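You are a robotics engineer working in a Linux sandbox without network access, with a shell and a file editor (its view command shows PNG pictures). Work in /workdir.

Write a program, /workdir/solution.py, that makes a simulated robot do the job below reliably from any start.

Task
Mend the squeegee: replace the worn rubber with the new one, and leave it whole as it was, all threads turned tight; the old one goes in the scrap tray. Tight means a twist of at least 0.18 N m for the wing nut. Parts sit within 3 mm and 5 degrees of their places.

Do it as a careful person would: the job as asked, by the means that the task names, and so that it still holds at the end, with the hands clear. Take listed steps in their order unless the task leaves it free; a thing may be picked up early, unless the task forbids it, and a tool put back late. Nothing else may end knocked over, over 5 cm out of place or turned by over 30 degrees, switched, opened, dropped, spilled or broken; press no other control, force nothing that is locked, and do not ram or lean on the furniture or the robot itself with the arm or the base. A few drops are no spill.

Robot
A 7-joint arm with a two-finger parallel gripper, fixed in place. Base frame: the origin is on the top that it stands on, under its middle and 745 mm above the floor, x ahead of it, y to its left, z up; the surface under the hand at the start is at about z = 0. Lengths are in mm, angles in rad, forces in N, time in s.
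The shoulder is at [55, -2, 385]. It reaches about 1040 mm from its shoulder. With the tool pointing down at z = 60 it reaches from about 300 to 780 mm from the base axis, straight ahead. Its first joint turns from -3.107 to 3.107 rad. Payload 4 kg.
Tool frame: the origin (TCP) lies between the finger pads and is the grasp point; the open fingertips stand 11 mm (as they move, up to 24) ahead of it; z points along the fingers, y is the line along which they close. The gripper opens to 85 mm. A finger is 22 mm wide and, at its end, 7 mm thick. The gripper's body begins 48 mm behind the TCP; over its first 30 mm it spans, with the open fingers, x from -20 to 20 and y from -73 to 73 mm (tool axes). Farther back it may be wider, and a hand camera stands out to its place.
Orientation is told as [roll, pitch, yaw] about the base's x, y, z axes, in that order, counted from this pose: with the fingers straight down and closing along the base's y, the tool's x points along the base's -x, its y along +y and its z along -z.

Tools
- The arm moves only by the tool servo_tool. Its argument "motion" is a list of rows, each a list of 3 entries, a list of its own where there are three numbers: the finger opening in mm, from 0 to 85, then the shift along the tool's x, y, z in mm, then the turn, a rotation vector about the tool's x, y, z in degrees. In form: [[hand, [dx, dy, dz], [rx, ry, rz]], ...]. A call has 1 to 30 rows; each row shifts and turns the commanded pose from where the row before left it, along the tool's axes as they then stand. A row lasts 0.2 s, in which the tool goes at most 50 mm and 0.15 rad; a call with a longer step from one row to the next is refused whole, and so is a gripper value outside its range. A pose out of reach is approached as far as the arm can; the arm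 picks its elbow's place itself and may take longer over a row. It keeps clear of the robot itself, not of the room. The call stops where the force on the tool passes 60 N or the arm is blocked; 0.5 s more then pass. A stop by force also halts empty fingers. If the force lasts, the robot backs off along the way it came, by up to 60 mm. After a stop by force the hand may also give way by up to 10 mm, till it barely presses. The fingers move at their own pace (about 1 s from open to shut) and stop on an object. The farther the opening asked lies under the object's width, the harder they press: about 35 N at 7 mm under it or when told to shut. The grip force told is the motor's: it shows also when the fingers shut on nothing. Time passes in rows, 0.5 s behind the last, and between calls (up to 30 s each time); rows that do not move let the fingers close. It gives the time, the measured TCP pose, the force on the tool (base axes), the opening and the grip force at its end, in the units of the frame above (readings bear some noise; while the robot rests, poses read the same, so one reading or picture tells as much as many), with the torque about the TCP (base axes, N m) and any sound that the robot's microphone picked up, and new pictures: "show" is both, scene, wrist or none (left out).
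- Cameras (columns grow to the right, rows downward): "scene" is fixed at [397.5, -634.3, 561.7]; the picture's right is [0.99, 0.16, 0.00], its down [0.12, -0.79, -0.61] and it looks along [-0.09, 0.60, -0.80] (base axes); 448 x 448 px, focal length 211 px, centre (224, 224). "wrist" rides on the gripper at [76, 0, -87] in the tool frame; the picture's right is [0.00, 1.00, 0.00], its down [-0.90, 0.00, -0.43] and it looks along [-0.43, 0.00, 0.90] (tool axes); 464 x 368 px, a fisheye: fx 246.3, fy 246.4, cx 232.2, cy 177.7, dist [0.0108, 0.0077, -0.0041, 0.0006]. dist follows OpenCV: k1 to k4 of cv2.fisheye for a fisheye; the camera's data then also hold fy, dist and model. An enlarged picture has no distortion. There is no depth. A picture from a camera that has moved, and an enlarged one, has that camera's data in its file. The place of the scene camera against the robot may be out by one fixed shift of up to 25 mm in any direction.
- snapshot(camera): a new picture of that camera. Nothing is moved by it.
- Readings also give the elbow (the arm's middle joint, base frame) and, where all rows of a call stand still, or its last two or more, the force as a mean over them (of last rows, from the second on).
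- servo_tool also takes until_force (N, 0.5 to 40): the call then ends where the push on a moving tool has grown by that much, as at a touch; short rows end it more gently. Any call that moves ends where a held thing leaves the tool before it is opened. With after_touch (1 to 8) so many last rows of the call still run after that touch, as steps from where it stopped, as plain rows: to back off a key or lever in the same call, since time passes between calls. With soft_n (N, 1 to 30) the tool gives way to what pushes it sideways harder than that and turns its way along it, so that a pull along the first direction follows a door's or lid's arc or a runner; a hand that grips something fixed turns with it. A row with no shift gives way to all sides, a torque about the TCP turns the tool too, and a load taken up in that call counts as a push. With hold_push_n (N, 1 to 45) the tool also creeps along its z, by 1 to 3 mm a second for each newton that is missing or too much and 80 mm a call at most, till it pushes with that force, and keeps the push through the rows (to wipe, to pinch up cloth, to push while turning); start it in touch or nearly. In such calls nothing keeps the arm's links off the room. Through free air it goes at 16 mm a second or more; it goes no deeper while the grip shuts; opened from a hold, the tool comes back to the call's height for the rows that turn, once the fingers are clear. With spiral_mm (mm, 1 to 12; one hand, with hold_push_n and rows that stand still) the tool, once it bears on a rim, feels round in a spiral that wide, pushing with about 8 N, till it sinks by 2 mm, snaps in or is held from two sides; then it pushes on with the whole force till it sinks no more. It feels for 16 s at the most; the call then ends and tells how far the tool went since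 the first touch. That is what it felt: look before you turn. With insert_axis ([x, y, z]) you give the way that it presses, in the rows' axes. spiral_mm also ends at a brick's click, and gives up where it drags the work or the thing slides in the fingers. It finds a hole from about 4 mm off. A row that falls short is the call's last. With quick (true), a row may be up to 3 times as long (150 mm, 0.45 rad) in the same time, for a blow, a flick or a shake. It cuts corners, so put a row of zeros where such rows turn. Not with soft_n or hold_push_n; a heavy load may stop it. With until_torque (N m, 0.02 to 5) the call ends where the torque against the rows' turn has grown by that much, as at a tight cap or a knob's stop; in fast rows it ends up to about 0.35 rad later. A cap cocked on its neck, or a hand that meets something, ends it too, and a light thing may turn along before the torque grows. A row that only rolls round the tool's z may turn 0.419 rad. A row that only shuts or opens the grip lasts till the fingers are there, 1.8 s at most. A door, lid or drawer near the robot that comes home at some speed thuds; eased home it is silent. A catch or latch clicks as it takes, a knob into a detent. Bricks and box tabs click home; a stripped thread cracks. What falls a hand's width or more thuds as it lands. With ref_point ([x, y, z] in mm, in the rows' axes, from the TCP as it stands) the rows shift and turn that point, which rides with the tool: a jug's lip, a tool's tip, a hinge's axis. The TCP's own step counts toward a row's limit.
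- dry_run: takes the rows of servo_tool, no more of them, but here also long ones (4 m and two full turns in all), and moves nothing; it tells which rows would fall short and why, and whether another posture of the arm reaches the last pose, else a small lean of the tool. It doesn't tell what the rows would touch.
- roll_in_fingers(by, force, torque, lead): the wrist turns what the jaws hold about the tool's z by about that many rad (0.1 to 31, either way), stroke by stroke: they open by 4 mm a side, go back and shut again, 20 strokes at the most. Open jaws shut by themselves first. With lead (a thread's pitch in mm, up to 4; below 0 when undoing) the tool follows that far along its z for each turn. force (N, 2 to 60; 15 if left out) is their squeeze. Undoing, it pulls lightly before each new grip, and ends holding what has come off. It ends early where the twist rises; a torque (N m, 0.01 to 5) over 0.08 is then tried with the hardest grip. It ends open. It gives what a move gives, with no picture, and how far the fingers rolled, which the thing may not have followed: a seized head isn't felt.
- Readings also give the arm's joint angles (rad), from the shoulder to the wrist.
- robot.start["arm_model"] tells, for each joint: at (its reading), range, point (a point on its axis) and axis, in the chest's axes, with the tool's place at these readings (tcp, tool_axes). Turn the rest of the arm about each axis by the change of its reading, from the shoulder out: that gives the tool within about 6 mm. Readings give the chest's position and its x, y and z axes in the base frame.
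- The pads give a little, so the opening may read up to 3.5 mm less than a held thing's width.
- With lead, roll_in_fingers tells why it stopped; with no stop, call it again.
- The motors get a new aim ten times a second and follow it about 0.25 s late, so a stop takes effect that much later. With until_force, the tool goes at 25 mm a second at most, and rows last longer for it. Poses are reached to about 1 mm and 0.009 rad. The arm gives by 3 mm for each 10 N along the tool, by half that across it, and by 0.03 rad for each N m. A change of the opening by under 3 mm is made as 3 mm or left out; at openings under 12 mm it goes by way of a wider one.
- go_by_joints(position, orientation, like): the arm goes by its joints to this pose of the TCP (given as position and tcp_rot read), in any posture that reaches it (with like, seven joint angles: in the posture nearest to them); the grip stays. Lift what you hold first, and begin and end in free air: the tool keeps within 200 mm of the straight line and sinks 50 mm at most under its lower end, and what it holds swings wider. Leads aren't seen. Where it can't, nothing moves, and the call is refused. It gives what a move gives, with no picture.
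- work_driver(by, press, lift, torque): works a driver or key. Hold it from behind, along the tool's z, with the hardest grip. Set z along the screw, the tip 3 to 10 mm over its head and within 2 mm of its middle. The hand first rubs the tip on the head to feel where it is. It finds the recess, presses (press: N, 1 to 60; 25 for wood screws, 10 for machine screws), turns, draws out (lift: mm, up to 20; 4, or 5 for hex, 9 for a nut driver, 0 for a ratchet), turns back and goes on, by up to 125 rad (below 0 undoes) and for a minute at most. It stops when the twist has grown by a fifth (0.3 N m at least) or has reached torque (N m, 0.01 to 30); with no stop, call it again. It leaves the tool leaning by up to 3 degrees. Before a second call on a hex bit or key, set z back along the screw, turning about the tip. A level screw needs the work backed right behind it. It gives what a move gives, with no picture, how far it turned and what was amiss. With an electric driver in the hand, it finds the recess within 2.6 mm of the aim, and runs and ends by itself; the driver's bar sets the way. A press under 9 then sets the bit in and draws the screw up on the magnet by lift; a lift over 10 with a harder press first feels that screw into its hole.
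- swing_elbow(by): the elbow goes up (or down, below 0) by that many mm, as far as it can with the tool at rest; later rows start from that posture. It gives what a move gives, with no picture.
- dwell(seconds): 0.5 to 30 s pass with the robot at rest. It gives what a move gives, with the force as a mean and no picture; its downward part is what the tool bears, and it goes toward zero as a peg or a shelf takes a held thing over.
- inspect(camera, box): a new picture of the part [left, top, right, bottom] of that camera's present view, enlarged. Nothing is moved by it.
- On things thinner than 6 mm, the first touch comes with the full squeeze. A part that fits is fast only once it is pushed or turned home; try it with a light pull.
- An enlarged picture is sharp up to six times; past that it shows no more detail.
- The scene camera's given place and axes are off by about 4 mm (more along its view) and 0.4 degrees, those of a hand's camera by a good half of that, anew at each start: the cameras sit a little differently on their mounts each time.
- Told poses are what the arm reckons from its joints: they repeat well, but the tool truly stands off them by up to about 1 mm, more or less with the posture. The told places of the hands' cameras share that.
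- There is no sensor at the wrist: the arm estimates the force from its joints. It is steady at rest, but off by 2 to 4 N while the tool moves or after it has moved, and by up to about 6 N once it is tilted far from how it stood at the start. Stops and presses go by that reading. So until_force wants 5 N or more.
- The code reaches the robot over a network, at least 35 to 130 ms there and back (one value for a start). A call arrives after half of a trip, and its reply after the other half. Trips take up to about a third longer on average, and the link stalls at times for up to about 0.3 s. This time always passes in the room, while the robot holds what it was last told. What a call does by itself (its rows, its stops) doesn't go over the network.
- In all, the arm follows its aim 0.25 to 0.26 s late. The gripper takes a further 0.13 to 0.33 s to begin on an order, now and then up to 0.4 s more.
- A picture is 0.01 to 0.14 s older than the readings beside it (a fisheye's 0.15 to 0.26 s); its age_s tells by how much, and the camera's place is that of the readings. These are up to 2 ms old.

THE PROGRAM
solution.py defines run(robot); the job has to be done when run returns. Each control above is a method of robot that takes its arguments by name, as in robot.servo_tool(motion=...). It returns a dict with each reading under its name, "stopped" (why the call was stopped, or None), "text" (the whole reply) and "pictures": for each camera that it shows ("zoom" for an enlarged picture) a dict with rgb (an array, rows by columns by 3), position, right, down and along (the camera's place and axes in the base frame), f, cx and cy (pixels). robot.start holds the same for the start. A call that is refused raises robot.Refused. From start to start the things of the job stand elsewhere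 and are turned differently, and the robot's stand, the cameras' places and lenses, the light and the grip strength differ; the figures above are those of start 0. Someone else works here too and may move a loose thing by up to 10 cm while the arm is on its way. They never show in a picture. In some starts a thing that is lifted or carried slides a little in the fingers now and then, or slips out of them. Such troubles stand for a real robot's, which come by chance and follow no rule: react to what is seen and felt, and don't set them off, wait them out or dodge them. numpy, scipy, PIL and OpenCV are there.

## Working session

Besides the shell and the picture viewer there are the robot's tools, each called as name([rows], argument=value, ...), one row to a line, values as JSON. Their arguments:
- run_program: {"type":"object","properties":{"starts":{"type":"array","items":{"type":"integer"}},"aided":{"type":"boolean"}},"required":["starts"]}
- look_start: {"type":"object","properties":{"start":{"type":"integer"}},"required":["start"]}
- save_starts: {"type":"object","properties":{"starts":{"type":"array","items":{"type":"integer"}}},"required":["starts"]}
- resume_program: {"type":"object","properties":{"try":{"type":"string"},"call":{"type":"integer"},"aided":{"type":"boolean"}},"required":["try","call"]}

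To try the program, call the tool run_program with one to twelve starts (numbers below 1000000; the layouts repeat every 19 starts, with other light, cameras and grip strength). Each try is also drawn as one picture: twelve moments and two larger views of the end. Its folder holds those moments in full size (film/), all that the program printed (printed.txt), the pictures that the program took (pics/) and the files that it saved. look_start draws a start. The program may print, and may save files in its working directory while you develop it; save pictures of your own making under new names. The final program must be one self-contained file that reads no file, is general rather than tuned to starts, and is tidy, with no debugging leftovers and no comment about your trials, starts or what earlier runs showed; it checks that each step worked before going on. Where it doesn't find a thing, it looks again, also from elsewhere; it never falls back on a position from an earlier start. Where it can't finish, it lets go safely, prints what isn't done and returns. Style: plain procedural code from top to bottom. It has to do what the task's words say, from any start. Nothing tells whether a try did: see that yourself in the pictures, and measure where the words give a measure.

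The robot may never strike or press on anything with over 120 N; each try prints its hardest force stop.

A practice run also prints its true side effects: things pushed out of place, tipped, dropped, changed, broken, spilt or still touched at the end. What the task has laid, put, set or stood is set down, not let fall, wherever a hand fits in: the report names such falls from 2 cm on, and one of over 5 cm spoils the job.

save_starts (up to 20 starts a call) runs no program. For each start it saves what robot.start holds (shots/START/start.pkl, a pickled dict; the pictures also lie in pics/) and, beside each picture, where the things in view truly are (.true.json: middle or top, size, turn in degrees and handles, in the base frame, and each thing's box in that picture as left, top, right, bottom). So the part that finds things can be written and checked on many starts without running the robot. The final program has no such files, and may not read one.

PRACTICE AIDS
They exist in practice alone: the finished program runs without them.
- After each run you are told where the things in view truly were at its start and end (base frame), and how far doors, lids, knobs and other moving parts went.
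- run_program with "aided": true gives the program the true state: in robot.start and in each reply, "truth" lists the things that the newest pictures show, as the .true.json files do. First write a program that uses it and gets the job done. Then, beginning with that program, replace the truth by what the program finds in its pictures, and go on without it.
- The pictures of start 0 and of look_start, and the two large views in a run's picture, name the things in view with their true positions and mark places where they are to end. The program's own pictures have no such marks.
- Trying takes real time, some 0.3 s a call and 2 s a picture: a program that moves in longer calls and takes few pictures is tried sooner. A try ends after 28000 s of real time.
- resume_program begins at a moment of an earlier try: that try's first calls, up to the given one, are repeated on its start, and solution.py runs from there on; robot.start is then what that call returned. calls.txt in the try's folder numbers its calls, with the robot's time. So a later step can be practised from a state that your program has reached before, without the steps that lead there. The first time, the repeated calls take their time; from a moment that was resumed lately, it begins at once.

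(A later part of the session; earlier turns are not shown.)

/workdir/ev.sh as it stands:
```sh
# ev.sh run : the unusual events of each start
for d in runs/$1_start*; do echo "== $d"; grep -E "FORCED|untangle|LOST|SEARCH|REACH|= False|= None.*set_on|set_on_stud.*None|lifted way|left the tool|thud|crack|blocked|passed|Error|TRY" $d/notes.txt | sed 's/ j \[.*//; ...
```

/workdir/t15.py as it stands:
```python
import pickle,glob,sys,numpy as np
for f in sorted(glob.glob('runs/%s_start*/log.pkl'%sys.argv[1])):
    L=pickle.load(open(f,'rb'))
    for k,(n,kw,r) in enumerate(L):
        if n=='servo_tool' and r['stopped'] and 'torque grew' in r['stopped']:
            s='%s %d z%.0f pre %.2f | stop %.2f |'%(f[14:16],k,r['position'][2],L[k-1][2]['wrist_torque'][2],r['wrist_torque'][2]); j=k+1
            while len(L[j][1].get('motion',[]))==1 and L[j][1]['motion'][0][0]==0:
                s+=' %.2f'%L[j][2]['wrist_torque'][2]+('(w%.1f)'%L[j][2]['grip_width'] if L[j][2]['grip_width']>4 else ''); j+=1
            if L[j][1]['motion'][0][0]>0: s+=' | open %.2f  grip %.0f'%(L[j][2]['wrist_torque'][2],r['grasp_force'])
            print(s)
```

run_program(starts=[19,20,21,22,25,26,27,28,31,33,34,37], aided=true)

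```text
start 19: the program ran to its end; ended at 1643 s after 907 calls; force stops 0; side effects: none; picture: runs/012_start19/film.png
truly, at the start (base frame, mm): new rubber middle [48.0, -285.0, 14.0], turned -118.0 degrees; clamp bar middle [360.0, -235.0, 39.0], turned 0.0 degrees; wing nut middle [285.0, -235.0, 54.0], turned 0.0 degrees; wing nut middle [360.0, -235.0, 54.0], turned 0.0 degrees; wing nut middle [435.0, -235.0, 54.0], turned 0.0 degrees; worn rubber middle [360.0, -246.0, 29.0], turned 0.0 degrees; scrap top [680.0, -235.0, 4.0], turned 0.0 degrees; squeegee handle middle [360.0, -200.0, 34.0], turned 0.0 degrees; scrap tray middle [680.0, -235.0, 13.0], turned 0.0 degrees
truly, at the end (base frame, mm): new rubber middle [360.0, -246.0, 28.0], turned 0.0 degrees; clamp bar middle [360.0, -234.0, 39.0], turned 0.0 degrees; wing nut middle [285.0, -234.0, 54.0], turned -137.0 degrees; wing nut middle [360.0, -235.0, 54.0], turned 62.0 degrees; wing nut middle [435.0, -235.0, 54.0], turned 70.0 degrees; worn rubber middle [680.0, -230.0, 9.0], turned 0.0 degrees; scrap top [680.0, -234.0, 4.0], turned 0.0 degrees; squeegee handle middle [360.0, -199.0, 34.0], turned 0.0 degrees; leaflet middle [380.0, 82.0, 133.0], turned 8.0 degrees; scrap tray middle [680.0, -234.0, 13.0], turned 0.0 degrees; wooden rest middle [-17.0, -187.0, 8.0], turned 6.0 degrees
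The squeegee is mended.

start 20: the program ran to its end; ended at 998 s after 598 calls; force stops 0; side effects: none; picture: runs/012_start20/film.png
truly, at the start (base frame, mm): new rubber middle [179.0, 306.0, 21.0], turned 1.0 degrees; clamp bar middle [460.0, 215.0, 39.0], turned 0.0 degrees; wing nut middle [385.0, 215.0, 54.0], turned 0.0 degrees; wing nut middle [460.0, 215.0, 54.0], turned 0.0 degrees; wing nut middle [535.0, 215.0, 54.0], turned 0.0 degrees; worn rubber middle [460.0, 204.0, 29.0], turned 0.0 degrees; scrap top [780.0, 215.0, 4.0], turned 0.0 degrees; squeegee handle middle [460.0, 250.0, 34.0], turned 0.0 degrees; leaflet middle [543.0, 459.0, 133.0], turned -2.0 degrees; scrap tray middle [780.0, 215.0, 13.0], turned 0.0 degrees
truly, at the end (base frame, mm): new rubber middle [461.0, 204.0, 29.0], turned 0.0 degrees; clamp bar middle [489.0, 167.0, 6.0], turned 2.0 degrees; wing nut middle [505.0, 109.0, 9.0], turned 90.0 degrees; wing nut middle [558.0, 109.0, 9.0], turned 90.0 degrees; wing nut middle [616.0, 109.0, 9.0], turned 90.0 degrees; worn rubber middle [776.0, 218.0, 9.0], turned 0.0 degrees; scrap top [781.0, 215.0, 4.0], turned 0.0 degrees; squeegee handle middle [460.0, 250.0, 34.0], turned 0.0 degrees; leaflet middle [543.0, 459.0, 133.0], turned -2.0 degrees; scrap tray middle [781.0, 215.0, 13.0], turned 0.0 degrees; wooden rest middle [179.0, 305.0, 8.0], turned 2.0 degrees
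Stopped, because the clamp bar doesn't go onto the studs. Not done: fit the clamp bar, tighten the first nut, tighten the second nut, tighten the third nut, check the squeegee.

start 21: the program ran to its end; ended at 449 s after 270 calls; force stops 4, the hardest at 77 N; side effects: none; picture: runs/012_start21/film.png
truly, at the start (base frame, mm): new rubber middle [200.0, 301.0, 14.0], turned 91.0 degrees; clamp bar middle [360.0, 215.0, 39.0], turned 0.0 degrees; wing nut middle [285.0, 215.0, 54.0], turned 0.0 degrees; wing nut middle [360.0, 215.0, 54.0], turned 0.0 degrees; wing nut middle [435.0, 215.0, 54.0], turned 0.0 degrees; worn rubber middle [360.0, 204.0, 29.0], turned 0.0 degrees; scrap top [680.0, 215.0, 4.0], turned 0.0 degrees; squeegee handle middle [360.0, 250.0, 34.0], turned 0.0 degrees; scrap tray middle [680.0, 215.0, 13.0], turned 0.0 degrees; leaflet middle [481.0, 485.0, 133.0], turned 6.0 degrees
truly, at the end (base frame, mm): new rubber middle [200.0, 301.0, 14.0], turned 91.0 degrees; clamp bar middle [360.0, 216.0, 39.0], turned 0.0 degrees; wing nut middle [370.0, 173.0, 6.0], turned 123.0 degrees; wing nut middle [360.0, 216.0, 54.0], turned 38.0 degrees; wing nut middle [435.0, 216.0, 54.0], turned 0.0 degrees; worn rubber middle [360.0, 205.0, 29.0], turned 0.0 degrees; scrap top [680.0, 215.0, 4.0], turned 0.0 degrees; squeegee handle middle [360.0, 251.0, 34.0], turned 0.0 degrees; leaflet middle [481.0, 485.0, 133.0], turned 6.0 degrees; scrap tray middle [680.0, 215.0, 13.0], turned 0.0 degrees; wooden rest middle [40.0, 194.0, 8.0], turned 0.0 degrees
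Stopped, because a wing nut can't be set aside. Not done: take off the wing nuts, take off the clamp bar, put the worn rubber in the tray, fit the new rubber, fit the clamp bar, tighten the first nut, tighten the second nut, tighten the third nut, check the squeegee.

start 22: the program ran to its end; ended at 1532 s after 857 calls; force stops 0; side effects: none; picture: runs/012_start22/film.png
truly, at the start (base frame, mm): new rubber middle [318.0, -381.0, 5.0], turned -173.0 degrees; clamp bar middle [460.0, -135.0, 39.0], turned 0.0 degrees; wing nut middle [385.0, -135.0, 54.0], turned 0.0 degrees; wing nut middle [460.0, -135.0, 54.0], turned 0.0 degrees; wing nut middle [535.0, -135.0, 54.0], turned 0.0 degrees; worn rubber middle [460.0, -146.0, 29.0], turned 0.0 degrees; scrap top [780.0, -135.0, 4.0], turned 0.0 degrees; wooden rest middle [306.0, -265.0, 8.0], turned -31.0 degrees; squeegee handle middle [460.0, -100.0, 34.0], turned 0.0 degrees
truly, at the end (base frame, mm): new rubber middle [460.0, -146.0, 28.0], turned 0.0 degrees; clamp bar middle [460.0, -136.0, 39.0], turned 0.0 degrees; wing nut middle [384.0, -135.0, 54.0], turned -97.0 degrees; wing nut middle [459.0, -135.0, 54.0], turned 80.0 degrees; wing nut middle [534.0, -136.0, 54.0], turned 93.0 degrees; worn rubber middle [781.0, -133.0, 9.0], turned 0.0 degrees; scrap top [781.0, -135.0, 4.0], turned 0.0 degrees; squeegee handle middle [460.0, -100.0, 34.0], turned 0.0 degrees; wooden rest middle [306.0, -265.0, 8.0], turned -31.0 degrees; leaflet middle [379.0, 186.0, 133.0], turned -3.0 degrees; scrap tray middle [781.0, -135.0, 13.0], turned 0.0 degrees
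The squeegee is mended.

start 25: the program ran to its end; ended at 1402 s after 732 calls; force stops 0; side effects: none; picture: runs/012_start25/film.png
truly, at the start (base frame, mm): new rubber middle [105.0, 243.0, 21.0], turned 4.0 degrees; clamp bar middle [460.0, 215.0, 39.0], turned 0.0 degrees; wing nut middle [385.0, 215.0, 54.0], turned 0.0 degrees; wing nut middle [460.0, 215.0, 54.0], turned 0.0 degrees; wing nut middle [535.0, 215.0, 54.0], turned 0.0 degrees; worn rubber middle [460.0, 204.0, 29.0], turned 0.0 degrees; scrap top [780.0, 215.0, 4.0], turned 0.0 degrees
truly, at the end (base frame, mm): new rubber middle [459.0, 204.0, 28.0], turned 0.0 degrees; clamp bar middle [459.0, 215.0, 39.0], turned 0.0 degrees; wing nut middle [384.0, 215.0, 54.0], turned 94.0 degrees; wing nut middle [459.0, 215.0, 54.0], turned 111.0 degrees; wing nut middle [534.0, 214.0, 54.0], turned 106.0 degrees; worn rubber middle [781.0, 218.0, 9.0], turned 0.0 degrees; scrap top [781.0, 215.0, 4.0], turned 0.0 degrees; squeegee handle middle [459.0, 250.0, 34.0], turned 0.0 degrees; leaflet middle [417.0, 443.0, 133.0], turned 7.0 degrees; scrap tray middle [781.0, 215.0, 13.0], turned 0.0 degrees; wooden rest middle [105.0, 243.0, 8.0], turned 4.0 degrees
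The squeegee is mended.

start 26: the program ran to its end; ended at 1345 s after 713 calls; force stops 0; side effects: none; picture: runs/012_start26/film.png
truly, at the start (base frame, mm): new rubber middle [243.0, -351.0, 5.0], turned 165.0 degrees; clamp bar middle [460.0, -235.0, 39.0], turned 0.0 degrees; wing nut middle [385.0, -235.0, 54.0], turned 0.0 degrees; wing nut middle [460.0, -235.0, 54.0], turned 0.0 degrees; wing nut middle [535.0, -235.0, 54.0], turned 0.0 degrees; worn rubber middle [460.0, -246.0, 29.0], turned 0.0 degrees; scrap top [780.0, -235.0, 4.0], turned 0.0 degrees; leaflet middle [454.0, 69.0, 133.0], turned -13.0 degrees; squeegee handle middle [460.0, -200.0, 34.0], turned 0.0 degrees
truly, at the end (base frame, mm): new rubber middle [461.0, -245.0, 28.0], turned 0.0 degrees; clamp bar middle [460.0, -235.0, 39.0], turned 0.0 degrees; wing nut middle [385.0, -234.0, 54.0], turned 79.0 degrees; wing nut middle [460.0, -234.0, 54.0], turned 74.0 degrees; wing nut middle [535.0, -234.0, 54.0], turned -104.0 degrees; worn rubber middle [782.0, -234.0, 9.0], turned 0.0 degrees; scrap top [781.0, -235.0, 4.0], turned 0.0 degrees; squeegee handle middle [460.0, -199.0, 34.0], turned 0.0 degrees; leaflet middle [454.0, 69.0, 133.0], turned -13.0 degrees; scrap tray middle [781.0, -235.0, 13.0], turned 0.0 degrees; wooden rest middle [140.0, -256.0, 8.0], turned 0.0 degrees
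The squeegee is mended.

start 27: the program ran to its end; ended at 658 s after 363 calls; force stops 2, the hardest at 60 N; side effects: none; picture: runs/012_start27/film.png
truly, at the start (base frame, mm): new rubber middle [828.0, 259.0, 21.0], turned -160.0 degrees; clamp bar middle [490.0, 235.0, 39.0], turned 180.0 degrees; wing nut middle [415.0, 235.0, 54.0], turned 180.0 degrees; worn rubber middle [490.0, 246.0, 29.0], turned 180.0 degrees; scrap top [170.0, 235.0, 4.0], turned 180.0 degrees; scrap tray middle [170.0, 235.0, 13.0], turned 180.0 degrees; squeegee handle middle [490.0, 199.0, 34.0], turned 180.0 degrees
truly, at the end (base frame, mm): new rubber middle [828.0, 259.0, 21.0], turned -160.0 degrees; clamp bar middle [489.0, 234.0, 39.0], turned -180.0 degrees; wing nut middle [445.0, 339.0, 9.0], turned -60.0 degrees; wing nut middle [451.0, 269.0, 9.0], turned 0.0 degrees; wing nut middle [414.0, 234.0, 54.0], turned -180.0 degrees; worn rubber middle [489.0, 245.0, 29.0], turned -180.0 degrees; scrap top [170.0, 235.0, 4.0], turned 180.0 degrees; squeegee handle middle [489.0, 199.0, 34.0], turned -180.0 degrees; scrap tray middle [170.0, 235.0, 13.0], turned 180.0 degrees; leaflet middle [538.0, -99.0, 133.0], turned -176.0 degrees; wooden rest middle [828.0, 259.0, 8.0], turned -160.0 degrees
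Stopped, because a wing nut can't be set aside. Not done: take off the wing nuts, take off the clamp bar, put the worn rubber in the tray, fit the new rubber, fit the clamp bar, tighten the first nut, tighten the second nut, tighten the third nut, check the squeegee.

start 28: the program ran to its end; ended at 773 s after 458 calls; force stops 0; side effects: none; picture: runs/012_start28/film.png
truly, at the start (base frame, mm): new rubber middle [187.0, -309.0, 21.0], turned -10.0 degrees; clamp bar middle [410.0, -185.0, 39.0], turned 0.0 degrees; wing nut middle [335.0, -185.0, 54.0], turned 0.0 degrees; wing nut middle [410.0, -185.0, 54.0], turned 0.0 degrees; wing nut middle [485.0, -185.0, 54.0], turned 0.0 degrees; worn rubber middle [410.0, -196.0, 29.0], turned 0.0 degrees; scrap top [730.0, -185.0, 4.0], turned 0.0 degrees; wooden rest middle [187.0, -309.0, 8.0], turned -10.0 degrees; squeegee handle middle [410.0, -150.0, 34.0], turned 0.0 degrees
truly, at the end (base frame, mm): new rubber middle [187.0, -309.0, 21.0], turned -10.0 degrees; clamp bar middle [447.0, -244.0, 6.0], turned -3.0 degrees; wing nut middle [455.0, -291.0, 9.0], turned 30.0 degrees; wing nut middle [501.0, -346.0, 9.0], turned 22.0 degrees; wing nut middle [567.0, -290.0, 9.0], turned 60.0 degrees; worn rubber middle [409.0, -195.0, 29.0], turned 0.0 degrees; scrap top [730.0, -185.0, 4.0], turned 0.0 degrees; squeegee handle middle [410.0, -150.0, 34.0], turned 0.0 degrees; wooden rest middle [187.0, -309.0, 8.0], turned -10.0 degrees; scrap tray middle [730.0, -185.0, 13.0], turned 0.0 degrees; leaflet middle [447.0, 101.0, 133.0], turned 4.0 degrees
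Stopped, because the clamp bar can't be set aside. Not done: take off the clamp bar, put the worn rubber in the tray, fit the new rubber, fit the clamp bar, tighten the first nut, tighten the second nut, tighten the third nut, check the squeegee.

start 31: the program ran to its end; ended at 1481 s after 799 calls; force stops 0; side effects: none; picture: runs/012_start31/film.png
truly, at the start (base frame, mm): new rubber middle [197.0, -297.0, 5.0], turned -164.0 degrees; clamp bar middle [460.0, -185.0, 39.0], turned 0.0 degrees; wing nut middle [385.0, -185.0, 54.0], turned 0.0 degrees; wing nut middle [460.0, -185.0, 54.0], turned 0.0 degrees; wing nut middle [535.0, -185.0, 54.0], turned 0.0 degrees; worn rubber middle [460.0, -196.0, 29.0], turned 0.0 degrees; scrap top [780.0, -185.0, 4.0], turned 0.0 degrees; squeegee handle middle [460.0, -150.0, 34.0], turned 0.0 degrees; leaflet middle [412.0, 94.0, 133.0], turned -9.0 degrees; scrap tray middle [780.0, -185.0, 13.0], turned 0.0 degrees
truly, at the end (base frame, mm): new rubber middle [460.0, -195.0, 28.0], turned 0.0 degrees; clamp bar middle [459.0, -185.0, 39.0], turned -1.0 degrees; wing nut middle [385.0, -185.0, 54.0], turned 81.0 degrees; wing nut middle [460.0, -185.0, 54.0], turned 74.0 degrees; wing nut middle [535.0, -186.0, 54.0], turned 75.0 degrees; worn rubber middle [781.0, -183.0, 9.0], turned 0.0 degrees; scrap top [780.0, -185.0, 4.0], turned 0.0 degrees; squeegee handle middle [460.0, -150.0, 34.0], turned 0.0 degrees; leaflet middle [412.0, 94.0, 133.0], turned -9.0 degrees; wooden rest middle [140.0, -206.0, 8.0], turned 0.0 degrees; scrap tray middle [780.0, -185.0, 13.0], turned 0.0 degrees
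The squeegee is mended.

start 33: the program ran to its end; ended at 1299 s after 707 calls; force stops 0; side effects: none; picture: runs/012_start33/film.png
truly, at the start (base frame, mm): new rubber middle [188.0, -353.0, 5.0], turned 2.0 degrees; clamp bar middle [410.0, -235.0, 39.0], turned 0.0 degrees; wing nut middle [335.0, -235.0, 54.0], turned 0.0 degrees; wing nut middle [410.0, -235.0, 54.0], turned 0.0 degrees; wing nut middle [485.0, -235.0, 54.0], turned 0.0 degrees; worn rubber middle [410.0, -246.0, 29.0], turned 0.0 degrees; scrap top [730.0, -235.0, 4.0], turned 0.0 degrees; leaflet middle [448.0, 94.0, 133.0], turned -7.0 degrees; squeegee handle middle [410.0, -200.0, 34.0], turned 0.0 degrees; scrap tray middle [730.0, -235.0, 13.0], turned 0.0 degrees
truly, at the end (base frame, mm): new rubber middle [410.0, -245.0, 28.0], turned 0.0 degrees; clamp bar middle [411.0, -236.0, 39.0], turned -1.0 degrees; wing nut middle [335.0, -235.0, 54.0], turned 57.0 degrees; wing nut middle [410.0, -235.0, 54.0], turned 63.0 degrees; wing nut middle [485.0, -236.0, 54.0], turned 67.0 degrees; worn rubber middle [731.0, -234.0, 9.0], turned 0.0 degrees; scrap top [730.0, -235.0, 4.0], turned 0.0 degrees; squeegee handle middle [410.0, -200.0, 34.0], turned 0.0 degrees; leaflet middle [448.0, 94.0, 133.0], turned -7.0 degrees; scrap tray middle [730.0, -235.0, 13.0], turned 0.0 degrees; wooden rest middle [90.0, -256.0, 8.0], turned 0.0 degrees
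The squeegee is mended.

start 34: the program ran to its end; ended at 1468 s after 853 calls; force stops 0; side effects: none; picture: runs/012_start34/film.png
truly, at the start (base frame, mm): new rubber middle [240.0, -306.0, 5.0], turned 175.0 degrees; clamp bar middle [460.0, -185.0, 39.0], turned 0.0 degrees; wing nut middle [385.0, -185.0, 54.0], turned 0.0 degrees; wing nut middle [460.0, -185.0, 54.0], turned 0.0 degrees; wing nut middle [535.0, -185.0, 54.0], turned 0.0 degrees; worn rubber middle [460.0, -196.0, 29.0], turned 0.0 degrees; scrap top [780.0, -185.0, 4.0], turned 0.0 degrees; squeegee handle middle [460.0, -150.0, 34.0], turned 0.0 degrees; scrap tray middle [780.0, -185.0, 13.0], turned 0.0 degrees; leaflet middle [399.0, 63.0, 133.0], turned 0.0 degrees
truly, at the end (base frame, mm): new rubber middle [460.0, -196.0, 29.0], turned 0.0 degrees; clamp bar middle [460.0, -185.0, 39.0], turned 0.0 degrees; wing nut middle [385.0, -185.0, 54.0], turned 76.0 degrees; wing nut middle [460.0, -185.0, 54.0], turned 87.0 degrees; wing nut middle [535.0, -185.0, 54.0], turned 93.0 degrees; worn rubber middle [781.0, -184.0, 9.0], turned 0.0 degrees; scrap top [780.0, -185.0, 4.0], turned 0.0 degrees; squeegee handle middle [460.0, -149.0, 34.0], turned 0.0 degrees; leaflet middle [399.0, 63.0, 133.0], turned 0.0 degrees; scrap tray middle [780.0, -185.0, 13.0], turned 0.0 degrees; wooden rest middle [140.0, -206.0, 8.0], turned 0.0 degrees
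The squeegee is mended.

start 37: the program ran to its end; ended at 1419 s after 733 calls; force stops 0; side effects: none; picture: runs/012_start37/film.png
truly, at the start (base frame, mm): new rubber middle [224.0, -245.0, 7.0], turned -133.0 degrees; clamp bar middle [456.0, 124.0, 39.0], turned 45.0 degrees; wing nut middle [403.0, 71.0, 54.0], turned 45.0 degrees; wing nut middle [456.0, 124.0, 54.0], turned 45.0 degrees; wing nut middle [509.0, 177.0, 54.0], turned 45.0 degrees; worn rubber middle [464.0, 116.0, 29.0], turned 45.0 degrees; scrap top [682.0, 350.0, 4.0], turned 45.0 degrees; leaflet middle [325.0, 375.0, 133.0], turned 44.0 degrees; squeegee handle middle [431.0, 149.0, 34.0], turned 45.0 degrees; scrap tray middle [682.0, 350.0, 13.0], turned 45.0 degrees
truly, at the end (base frame, mm): new rubber middle [463.0, 115.0, 28.0], turned 45.0 degrees; clamp bar middle [455.0, 123.0, 39.0], turned 45.0 degrees; wing nut middle [402.0, 71.0, 54.0], turned 95.0 degrees; wing nut middle [456.0, 123.0, 54.0], turned 110.0 degrees; wing nut middle [509.0, 176.0, 54.0], turned 108.0 degrees; worn rubber middle [682.0, 352.0, 9.0], turned 45.0 degrees; scrap top [683.0, 350.0, 4.0], turned 45.0 degrees; squeegee handle middle [431.0, 148.0, 34.0], turned 45.0 degrees; leaflet middle [325.0, 375.0, 133.0], turned 44.0 degrees; scrap tray middle [683.0, 350.0, 13.0], turned 45.0 degrees; wooden rest middle [252.0, -151.0, 8.0], turned 35.0 degrees
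The squeegee is mended.
```

```bash
cd /workdir && python3 t15.py 012 | cut -c1-200; for d in runs/012_start*; do echo $d; grep -A3 "screw_down" $d/notes.txt | grep -E "screw_down|study" | sed 's/.*screw_down.*= \(True\|False\).*Tz \([-0-9.]*\) w \([0-9.]*\).*/\1 Tz \2 w \3/; s/.*study a wing nut = (\(.*\)) err.*/   \1/' | paste -sd' ' | cut -c1-330; done
```

```text
19 691 z86 pre -0.08 | stop 0.09 |
19 795 z82 pre 0.15 | stop -0.24 | 0.31 0.53 | open 0.12  grip 41
19 858 z84 pre 0.09 | stop 0.04 |
19 888 z81 pre 0.03 | stop -0.03 | 0.38 0.37 0.43 0.46 | open 0.08  grip 40
22 633 z81 pre -0.08 | stop -0.12 | -0.08 0.12 -0.03 -0.07 -0.03 0.03 0.08 0.16 0.03 0.05 0.12 -0.04 -0.09 0.00 | open -0.02  grip 25
22 650 z80 pre -0.02 | stop -0.15 | 0.24 0.24 0.33 0.48 | open 0.00  grip 25
22 730 z86 pre -0.17 | stop -0.03 |
22 743 z83 pre -0.11 | stop 0.21 | | open -0.06  grip 25
22 758 z81 pre -0.07 | stop -0.27 | 0.15 0.21 0.42 0.29 0.22 0.55 | open 0.09  grip 26
22 825 z81 pre -0.19 | stop 0.15 | -0.03 0.01 -0.16 -0.08 0.04 0.20 0.11 0.02 -0.19 -0.01 -0.06 -0.13 -0.07 -0.08
22 840 z81 pre -0.08 | stop -0.05 | 0.38 0.46 | open 0.11  grip 25
25 555 z81 pre -0.20 | stop -0.28 | 0.12 0.22 0.23 0.20 0.15 0.05 0.11 0.15 0.09 0.26 0.44 0.27 0.36 0.36 | open -0.09  grip 34
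25 572 z81 pre 0.26 | stop 0.56 | | open -0.12  grip 35
25 633 z82 pre -0.16 | stop -0.26 | 0.08 0.28 0.32 0.35 0.27 0.27 0.39 0.36 0.42(w4.4) 0.51(w4.4) | open -0.13  grip 34
25 704 z82 pre -0.23 | stop -0.33 | 0.04 0.14 0.15 0.16 0.22 0.26 0.30 0.24 0.33 0.40 0.37 0.40 0.50(w4.4) | open -0.17  grip 34
26 558 z81 pre 0.00 | stop -0.11 | 0.17 0.17 0.14 0.25 0.23 0.38 0.30 0.30 0.30 0.50 | open 0.10  grip 37
26 605 z86 pre -0.18 | stop -0.08 |
26 615 z84 pre -0.07 | stop 0.20 | | open 0.15  grip 37
26 630 z81 pre 0.13 | stop 0.02 | 0.12 0.21 0.28 0.29 0.43 0.55 | open 0.11  grip 37
26 697 z81 pre 0.20 | stop -0.19 | 0.49 | open 0.16  grip 37
31 649 z82 pre 0.16 | stop 0.10 | 0.41 0.44 0.60 | open 0.26  grip 24
31 680 z86 pre -0.09 | stop 0.08 | | open -0.07  grip 24
31 683 z87 pre -0.08 | stop 0.09 |
31 705 z83 pre -0.13 | stop 0.05 |
31 715 z82 pre 0.05 | stop -0.14 | 0.19 0.35 0.41 0.43 0.33 0.46(w4.3) | open 0.02  grip 25
31 782 z81 pre 0.18 | stop -0.01 | 0.28 0.47(w4.3) | open 0.02  grip 24
33 559 z81 pre -0.02 | stop -0.05 | 0.33 0.50(w4.4) | open 0.08  grip 22
33 598 z86 pre -0.10 | stop 0.02 | | open 0.08  grip 23
33 613 z82 pre -0.14 | stop -0.10 |
33 623 z81 pre 0.15 | stop -0.08 | 0.41 0.43(w4.4) 0.51(w5.2) | open 0.00  grip 23
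33 687 z81 pre 0.07 | stop -0.06 | 0.35 0.34 0.36 0.41(w4.4) 0.50(w4.8) | open 0.05  grip 23
34 555 z82 pre 0.02 | stop 0.06 | 0.17 0.21 0.18 0.28 0.17 0.17 0.15 0.23 0.15 0.16 0.09 0.24 0.23 0.27 | open 0.17  grip 39
34 572 z82 pre 0.21 | stop 0.14 | 0.31 0.41 0.63 | open 0.26  grip 39
34 664 z82 pre 0.19 | stop 0.07 | 0.32 0.43 0.60 | open 0.27  grip 39
34 837 z80 pre 0.32 | stop 0.18 | 0.51 | open 0.21  grip 38
37 512 z86 pre -0.23 | stop 0.13 |
37 546 z81 pre -0.21 | stop -0.14 | 0.09 0.24 0.15 0.22(w4.1) 0.34(w4.1) 0.25(w4.1) 0.21(w4.1) 0.31(w4.1) 0.17(w4.1) 0.25(w4.1) 0.27(w4.1) 0.22(w4.1) 0.28(w4.1) 0.41(w4.4) | open -0.03  grip 26
37 563 z81 pre 0.24 | stop -0.49 | -0.07 0.26(w4.1) 0.28(w4.4) 0.23(w5.2) | open -0.25  grip 26
37 643 z82 pre -0.17 | stop -0.28 | 0.19(w4.1) 0.19(w4.1) 0.19(w4.1) 0.30(w4.4) 0.49(w4.8) | open -0.05  grip 27
37 709 z81 pre -0.20 | stop -0.31 | 0.02(w4.1) 0.16(w4.1) 0.32(w4.1) 0.32(w4.1) 0.25(w4.1) 0.36(w4.4) 0.34(w4.1) 0.52(w4.4) | open -0.03  grip 27
runs/012_start19
True Tz 0.57 w 4.0    0.81 <-74.9 0.8 45.0 y43.0 t0.0> True Tz 0.53 w 3.6    0.8 <-0.6 -0.0 45.0 y61.4 t0.0> True Tz 0.46 w 4.0    0.79 <74.4 0.1 45.0 y-110.6 t0.0>
runs/012_start20

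runs/012_start21

runs/012_start22
True Tz 0.48 w 4.0    0.78 <-75.6 0.5 45.0 y-97.1 t0.0> True Tz 0.55 w 4.0    0.76 <-1.0 0.2 45.0 y-100.6 t0.0> True Tz 0.46 w 4.0    0.82 <74.0 -0.9 45.0 y-87.5 t0.0>
runs/012_start25
True Tz 0.56 w 5.3    0.78 <-75.6 0.3 45.0 y93.6 t0.0> True Tz 0.51 w 4.4    0.8 <-0.8 -0.1 45.0 y110.4 t0.0> True Tz 0.5 w 4.4    0.79 <74.2 -0.7 45.0 y105.4 t0.0>
runs/012_start26
True Tz 0.5 w 3.6    0.78 <-75.2 0.5 45.0 y78.3 t0.0> True Tz 0.55 w 4.0    0.79 <-0.5 -0.3 45.0 y-106.9 t0.0> True Tz 0.49 w 3.6    0.76 <75.1 0.1 45.0 y-104.2 t0.0>
runs/012_start27

runs/012_start28

runs/012_start31
True Tz 0.6 w 4.0    0.78 <-74.7 -0.6 45.0 y-99.2 t0.0> True Tz 0.46 w 4.3    0.77 <0.4 -0.6 45.0 y-106.1 t0.0> True Tz 0.47 w 4.3    0.78 <75.7 -0.7 45.0 y-105.1 t0.0>
runs/012_start33
True Tz 0.5 w 4.4    0.79 <-75.7 1.0 45.0 y57.0 t0.0> True Tz 0.51 w 5.2    0.79 <-0.6 0.4 45.0 y63.3 t0.0> True Tz 0.5 w 4.8    0.77 <74.3 -0.3 45.0 y-112.9 t0.0>
runs/012_start34
True Tz 0.63 w 3.5    0.79 <-75.4 0.6 45.0 y-105.5 t0.0> True Tz 0.6 w 3.8    0.79 <-0.4 -0.3 45.0 y85.3 t0.0> True Tz 0.51 w 3.5    0.76 <74.3 -0.3 45.0 y-87.3 t0.0>
runs/012_start37
True Tz 0.23 w 5.2    0.82 <-74.6 1.2 45.0 y-130.9 t0.0> True Tz 0.49 w 4.8    0.79 <0.5 0.2 45.0 y-115.8 t0.0> True Tz 0.52 w 4.4    0.78 <75.3 -0.7 45.0 y-117.8 t0.0>
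```

```bash
cd /workdir && sh ev.sh 012 170 16
```

```text
== runs/012_start19
299 607 FORCED DROP bar <0.2 -0.5 59.4 y0.5 t0.1>
302 611 LOST bar <0.2 -0.5 33.0 y0.5 t0.0>
302 611 transfer = False
324 641 FORCED DROP bar <87.0 -156.5 59.4 y0.3 t0.1>
325 643 go_to <96.3 -174.9 85.0 y0.1 t179.8> = False p [447.8, -392.0, 85.4] w 0.0
327 646 LOST bar <87.0 -156.5 0.0 y0.3 t0.0>
327 646 transfer = False
351 675 FORCED DROP old <1.0 0.5 58.3 y0.2 t0.1>
354 680 LOST old <1.0 0.5 33.0 y0.2 t0.0>
354 680 transfer = False
384 718 STOP row 5: the held thing left the tool () p [362.2, -246.9, 81.1] w 31.6
386 723 LOST old <0.5 -0.2 33.0 y0.1 t0.0>
386 723 transfer = False
416 760 STOP row 5: the held thing left the tool () p [361.6, -246.8, 75.6] w 31.6
418 765 LOST old <0.4 -1.9 33.0 y0.0 t0.0>
418 765 transfer = False
== runs/012_start20
329 652 FORCED DROP old <320.7 15.2 58.7 y0.4 t0.4>
332 656 LOST old <320.8 15.0 0.0 y0.4 t0.0>
332 656 transfer = False
410 764 FORCED DROP new <-149.2 55.1 59.8 y0.8 t0.6>
411 766 go_to <-60.3 -11.8 81.1 y0.3 t179.7> = False p [249.2, 255.8, 82.2] w 0.0
413 769 LOST new <-149.4 55.2 -0.0 y0.8 t0.0>
413 769 transfer = False
478 867 FORCED DROP bar <95.5 -173.8 58.7 y-0.6 t0.3>
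481 871 LOST bar <95.5 -173.8 -0.0 y-0.6 t0.0>
481 871 transfer = False
506 907 FORCED DROP bar <19.1 -35.2 60.4 y0.3 t0.3>
507 909 go_to <0.1 -0.8 84.0 y0.4 t179.8> = False p [478.4, 177.9, 85.4] w 0.0
509 912 LOST bar <19.1 -35.3 33.0 y0.3 t0.0>
509 912 transfer = False
534 937 take bar = False ([1.4, 1.39, 51.4] lean 0.0 roll -0.34 p [488.9, 168.6, 95.7] w 35.2
534 937 transfer = False
== runs/012_start21
114 212 FORCED DROP nut <-59.9 -0.6 64.8 y-46.4 t0.3>
117 216 LOST nut <-60.0 -0.6 33.0 y-46.4 t0.0>
117 216 unscrew nut = False
145 253 STOP row 7: the held thing left the tool () p [379.9, 134.9, 101.2] w 0.0
145 255 go_to <45.5 -105.0 69.7 y-60.0 t179.7> = False p [379.9, 134.9, 101.2] w 0.0
147 257 LOST nut <19.5 -79.5 0.0 y123.8 t0.0>
153 262 SEARCH nut <19.5 -79.5 0.0 y123.8 t0.0>
180 305 go_to <6.7 -31.6 61.0 y32.9 t169.2> = False p [368.0, 178.4, 56.3] w 48.8
180 305 take nut = False ([-0.33, -0.52, 35.7] lean 0.0 roll -0.13 p [368.0, 178.4, 56.3] w 48.8
180 305 pick_up_nut nut = False
198 329 STOP row 15: the force on the tool passed its limit at 60 N (the readings are from after the stop) () p [367.0, 183.0, 75.0] w 46.4
198 334 go_to <7.0 -31.9 61.0 y33.1 t169.3> = False p [367.0, 183.0, 75.0] w 46.4
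198 334 take nut = False ([-0.33, -0.52, 35.7] lean 0.0 roll -0.11 p [367.0, 183.0, 75.0] w 46.4
198 334 pick_up_nut nut = False
215 356 STOP row 18: the force on the tool passed its limit at 60 N (the readings are from after the stop) () p [380.1, 192.3, 81.3] w 46.4
215 362 go_to <21.1 -23.3 58.0 y30.0 t159.7> = False p [380.1, 192.3, 81.3] w 46.4
== runs/012_start22
110 210 FORCED DROP nut <-21.9 -39.7 64.6 y-115.3 t0.3>
111 211 go_to <45.0 -105.0 70.5 y60.0 t180.0> = False p [438.1, -175.4, 101.2] w 0.0
113 213 LOST nut <-21.9 -39.6 0.0 y-115.2 t0.0>
131 229 SEARCH nut <-21.9 -39.6 0.0 y-115.2 t0.0>
373 698 FORCED DROP old <-0.8 -0.8 59.6 y-0.2 t0.3>
376 702 LOST old <-0.9 -0.7 33.0 y-0.2 t0.0>
376 702 transfer = False
448 811 FORCED DROP new <-4.1 -10.9 58.5 y-7.6 t0.3>
449 812 go_to <-0.5 -11.6 81.7 y0.1 t179.7> = False p [452.8, -158.6, 81.3] w 0.0
451 816 LOST new <-4.2 -11.0 33.0 y-7.6 t0.0>
451 816 transfer = False
510 896 FORCED DROP bar <106.4 -220.3 58.6 y-0.4 t0.0>
513 901 LOST bar <106.3 -220.3 0.0 y-0.4 t0.0>
513 901 transfer = False
543 938 STOP row 8: the held thing left the tool () p [567.3, -314.6, 84.5] w 0.0
545 943 LOST bar <106.7 -178.7 0.0 y2.6 t0.0>
== runs/012_start25
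190 403 FORCED DROP nut <99.0 -105.2 65.0 y-89.9 t0.2>
191 405 go_to <99.0 -105.0 70.9 y90.0 t180.0> = False p [558.4, 110.5, 102.0] w 0.0
193 407 LOST nut <99.0 -105.1 0.0 y-89.8 t0.0>
278 592 FORCED DROP nut <156.2 -105.2 49.1 y-89.8 t0.2>
279 593 go_to <156.0 -105.0 70.4 y90.0 t180.0> = False p [615.5, 110.3, 85.5] w 0.0
281 595 LOST nut <156.1 -105.2 0.0 y-89.8 t0.0>
305 627 FORCED DROP bar <0.1 0.6 58.7 y0.2 t0.1>
308 631 LOST bar <-0.0 0.6 33.0 y0.2 t0.0>
308 631 transfer = False
361 702 FORCED DROP old <0.2 0.2 58.8 y-0.1 t0.1>
364 707 LOST old <0.2 0.2 33.0 y-0.1 t0.0>
364 707 transfer = False
430 804 in_reach <-310.1 30.0 38.7 y4.3 t179.9> = False
431 804 in_reach <-320.1 29.3 40.7 y4.3 t166.2> = False
432 804 in_reach <-308.4 30.1 39.5 y4.3 t175.4> = False
499 911 FORCED DROP nut <45.3 -104.2 59.0 y-90.5 t0.3>
== runs/012_start26
110 218 FORCED DROP nut <18.8 -77.8 64.8 y-143.9 t0.5>
111 219 go_to <45.0 -105.0 70.2 y30.0 t180.0> = False p [479.4, -314.0, 100.9] w 0.0
113 221 LOST nut <18.9 -78.3 0.0 y-143.8 t0.0>
296 597 FORCED DROP nut <88.6 -0.4 65.0 y-116.4 t0.1>
299 600 LOST nut <88.6 -0.4 33.0 y-116.4 t0.0>
299 600 unscrew nut = False
356 671 FORCED DROP bar <1.3 -0.8 59.0 y-0.2 t0.2>
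359 676 LOST bar <1.3 -0.8 33.0 y-0.2 t0.0>
359 676 transfer = False
381 703 FORCED DROP bar <87.0 -157.3 59.8 y-0.2 t0.2>
382 705 go_to <96.0 -174.0 83.7 y-0.0 t179.7> = False p [547.1, -393.0, 84.5] w 0.0
384 707 LOST bar <86.8 -157.2 0.0 y-0.2 t0.0>
384 707 transfer = False
== runs/012_start27
193 422 FORCED DROP nut <62.6 -59.7 65.2 y119.2 t0.2>
194 423 go_to <99.0 -105.0 71.4 y-60.0 t180.0> = False p [426.6, 293.9, 102.5] w 0.0
196 426 LOST nut <62.5 -59.6 0.0 y119.2 t0.0>
202 431 SEARCH nut <62.5 -59.6 0.0 y119.2 t0.0>
223 463 go_to <38.9 -12.4 63.6 y-90.4 t157.1> = False p [450.2, 246.7, 68.9] w 42.8
223 463 take nut = False ([-0.0, 0.0, 37.4] lean 0.0 roll 1.25 p [450.2, 246.7, 68.9] w 42.8
223 463 pick_up_nut nut = False
242 489 STOP row 1: the force on the tool passed its limit at 60 N (the readings are from after the stop) () p [450.6, 264.2, 55.2] w 46.0
246 494 take nut = False ([-0.59, 4.37, 56.2] lean 0.1 roll 1.03 p [451.2, 261.3, 101.2] w 46.0
246 494 pick_up_nut nut = False
276 533 go_to <38.8 -12.3 63.6 y-90.2 t157.1> = False p [449.4, 246.6, 68.9] w 42.8
276 533 take nut = False ([-0.59, 4.37, 56.2] lean 0.1 roll 1.26 p [449.4, 246.6, 68.9] w 42.8
276 533 pick_up_nut nut = False
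296 561 STOP row 3: the held thing left the tool () p [451.5, 279.3, 52.4] w 46.0
299 565 take nut = False ([-0.81, -10.87, 52.6] lean 0.2 roll -2.29 p [449.7, 283.7, 96.0] w 45.6
299 565 pick_up_nut nut = False
== runs/012_start28
115 214 FORCED DROP nut <-60.7 0.5 65.5 y-123.2 t0.5>
118 218 LOST nut <-60.7 0.5 33.0 y-123.2 t0.0>
118 218 unscrew nut = False
332 632 FORCED DROP bar <48.6 -87.3 59.2 y-0.1 t0.1>
333 633 go_to <95.5 -174.0 84.9 y0.1 t179.8> = False p [458.1, -271.6, 85.3] w 0.0
335 636 LOST bar <48.6 -87.1 0.0 y-0.1 t0.0>
335 636 transfer = False
363 665 take bar = False ([-0.06, -0.8, 48.2] lean 0.0 roll 0.51 p [448.3, -245.2, 93.2] w 35.3
363 665 transfer = False
385 690 take bar = False ([37.19, -0.35, 47.9] lean 0.17 roll 0.42 p [487.3, -245.3, 93.2] w 35.3
385 690 transfer = False
407 714 take bar = False ([-35.96, -0.37, 48.2] lean 0.16 roll 0.63 p [406.9, -241.0, 92.8] w 34.9
407 714 transfer = False
429 740 take bar = False ([1.65, -1.18, 47.1] lean 0.01 roll 0.51 p [447.4, -243.1, 89.4] w 35.7
429 740 transfer = False
451 766 take bar = False ([73.42, -0.1, 47.0] lean 0.01 roll 0.44 p [521.2, -247.9, 91.6] w 34.9
== runs/012_start31
115 219 FORCED DROP nut <-61.1 -0.1 65.1 y-119.9 t0.4>
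118 222 LOST nut <-60.8 0.3 33.0 y-119.8 t0.0>
118 222 unscrew nut = False
224 427 FORCED DROP nut <49.8 -44.6 65.0 y-129.9 t0.3>
225 428 go_to <99.0 -105.0 70.8 y30.0 t180.0> = False p [509.0, -229.5, 102.0] w 0.0
227 431 LOST nut <49.8 -44.6 0.0 y-129.9 t0.0>
254 465 SEARCH nut <25.5 -33.0 19.2 y-126.2 t25.8>
347 662 FORCED DROP nut <87.5 0.0 64.9 y-110.8 t0.3>
350 666 LOST nut <87.4 0.0 33.0 y-110.8 t0.0>
350 666 unscrew nut = False
445 803 FORCED DROP old <-0.8 0.4 51.7 y-0.2 t0.0>
448 808 LOST old <-0.8 0.4 33.0 y-0.2 t0.0>
448 808 transfer = False
520 922 FORCED DROP new <-21.9 -9.5 57.4 y-14.9 t0.3>
521 924 go_to <-0.7 -10.9 81.7 y0.0 t179.9> = False p [433.5, -204.4, 80.4] w 0.0
523 927 LOST new <-21.9 -9.5 33.0 y-14.9 t0.0>
== runs/012_start33
295 589 FORCED DROP bar <96.4 -174.0 59.1 y0.1 t0.1>
298 593 LOST bar <96.5 -174.0 0.0 y0.1 t0.0>
298 593 transfer = False
323 627 FORCED DROP old <320.1 10.4 58.4 y0.4 t0.2>
326 632 LOST old <319.2 10.6 0.0 y0.4 t0.0>
326 632 transfer = False
433 780 FORCED DROP bar <28.6 -51.1 59.2 y1.0 t0.4>
434 781 go_to <-0.5 0.4 84.3 y-0.3 t179.8> = False p [439.7, -286.8, 84.8] w 0.0
436 784 LOST bar <27.9 -51.0 -0.0 y1.0 t0.0>
436 784 transfer = False
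455 802 take bar = False ([0.4, -0.32, 47.5] lean 0.0 roll 0.78 p [445.5, -300.2, 92.8] w 35.6
455 802 transfer = False
474 819 take bar = False ([37.28, -1.0, 48.5] lean 0.16 roll 0.66 p [486.4, -294.7, 93.3] w 34.8
474 819 transfer = False
== runs/012_start34
333 630 FORCED DROP old <0.4 -0.4 51.8 y0.3 t0.0>
336 635 LOST old <0.4 -0.2 33.0 y0.3 t0.0>
336 635 transfer = False
442 789 FORCED DROP bar <94.2 -175.1 59.3 y-0.6 t0.1>
445 793 LOST bar <94.2 -175.2 -0.0 y-0.6 t0.0>
445 793 transfer = False
496 861 FORCED DROP nut <11.6 -82.7 60.6 y-142.9 t0.1>
497 862 go_to <-84.0 -15.6 96.3 y60.0 t180.0> = False p [472.9, -267.8, 96.3] w 0.0
499 865 LOST nut <11.6 -82.8 0.0 y-142.9 t0.0>
499 865 set_on_stud nut = None
569 996 comes_tight nut = False p [385.3, -185.4, 81.8] w 3.5
644 1138 comes_tight nut = False p [459.3, -185.6, 82.1] w 3.5
661 1160 comes_tight nut = False p [460.4, -185.0, 82.0] w 3.5
688 1202 FORCED DROP nut <82.9 -31.2 60.6 y-112.9 t0.3>
689 1203 go_to <68.4 -16.7 96.3 y68.5 t180.0> = False p [543.8, -215.7, 96.2] w 0.0
691 1205 LOST nut <82.9 -31.2 33.0 y-112.9 t0.0>
== runs/012_start37
121 239 FORCED DROP nut <45.1 -104.6 34.2 y-150.0 t0.2>
124 243 LOST nut <45.1 -104.7 0.0 y-150.0 t0.0>
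275 574 FORCED DROP nut <156.4 -104.3 49.5 y-119.7 t0.4>
276 574 go_to <156.0 -105.0 71.0 y60.0 t180.0> = False p [640.3, 160.5, 86.6] w 0.0
278 577 LOST nut <156.3 -104.4 0.0 y-119.7 t0.0>
284 582 SEARCH nut <156.3 -104.4 0.0 y-119.7 t0.0>
308 615 lifted way 15.0 32 <180.0 -105.1 58.1 y-30.0 t118.1>
419 786 take new = False ([-0.51, -10.84, 30.55] lean 0.0 roll -1.34 p [225.4, -247.2, 78.5] w 61.0
419 786 transfer = False
443 822 lifted way 15.0 28 <33.8 -11.5 82.9 y0.1 t171.1>
560 1045 comes_tight nut = False p [402.7, 70.9, 80.5] w 4.4
587 1079 FORCED DROP nut <97.8 -106.8 44.2 y-150.3 t0.2>
590 1082 LOST nut <97.8 -106.8 -0.0 y-150.3 t0.0>
590 1082 set_on_stud nut = None
```

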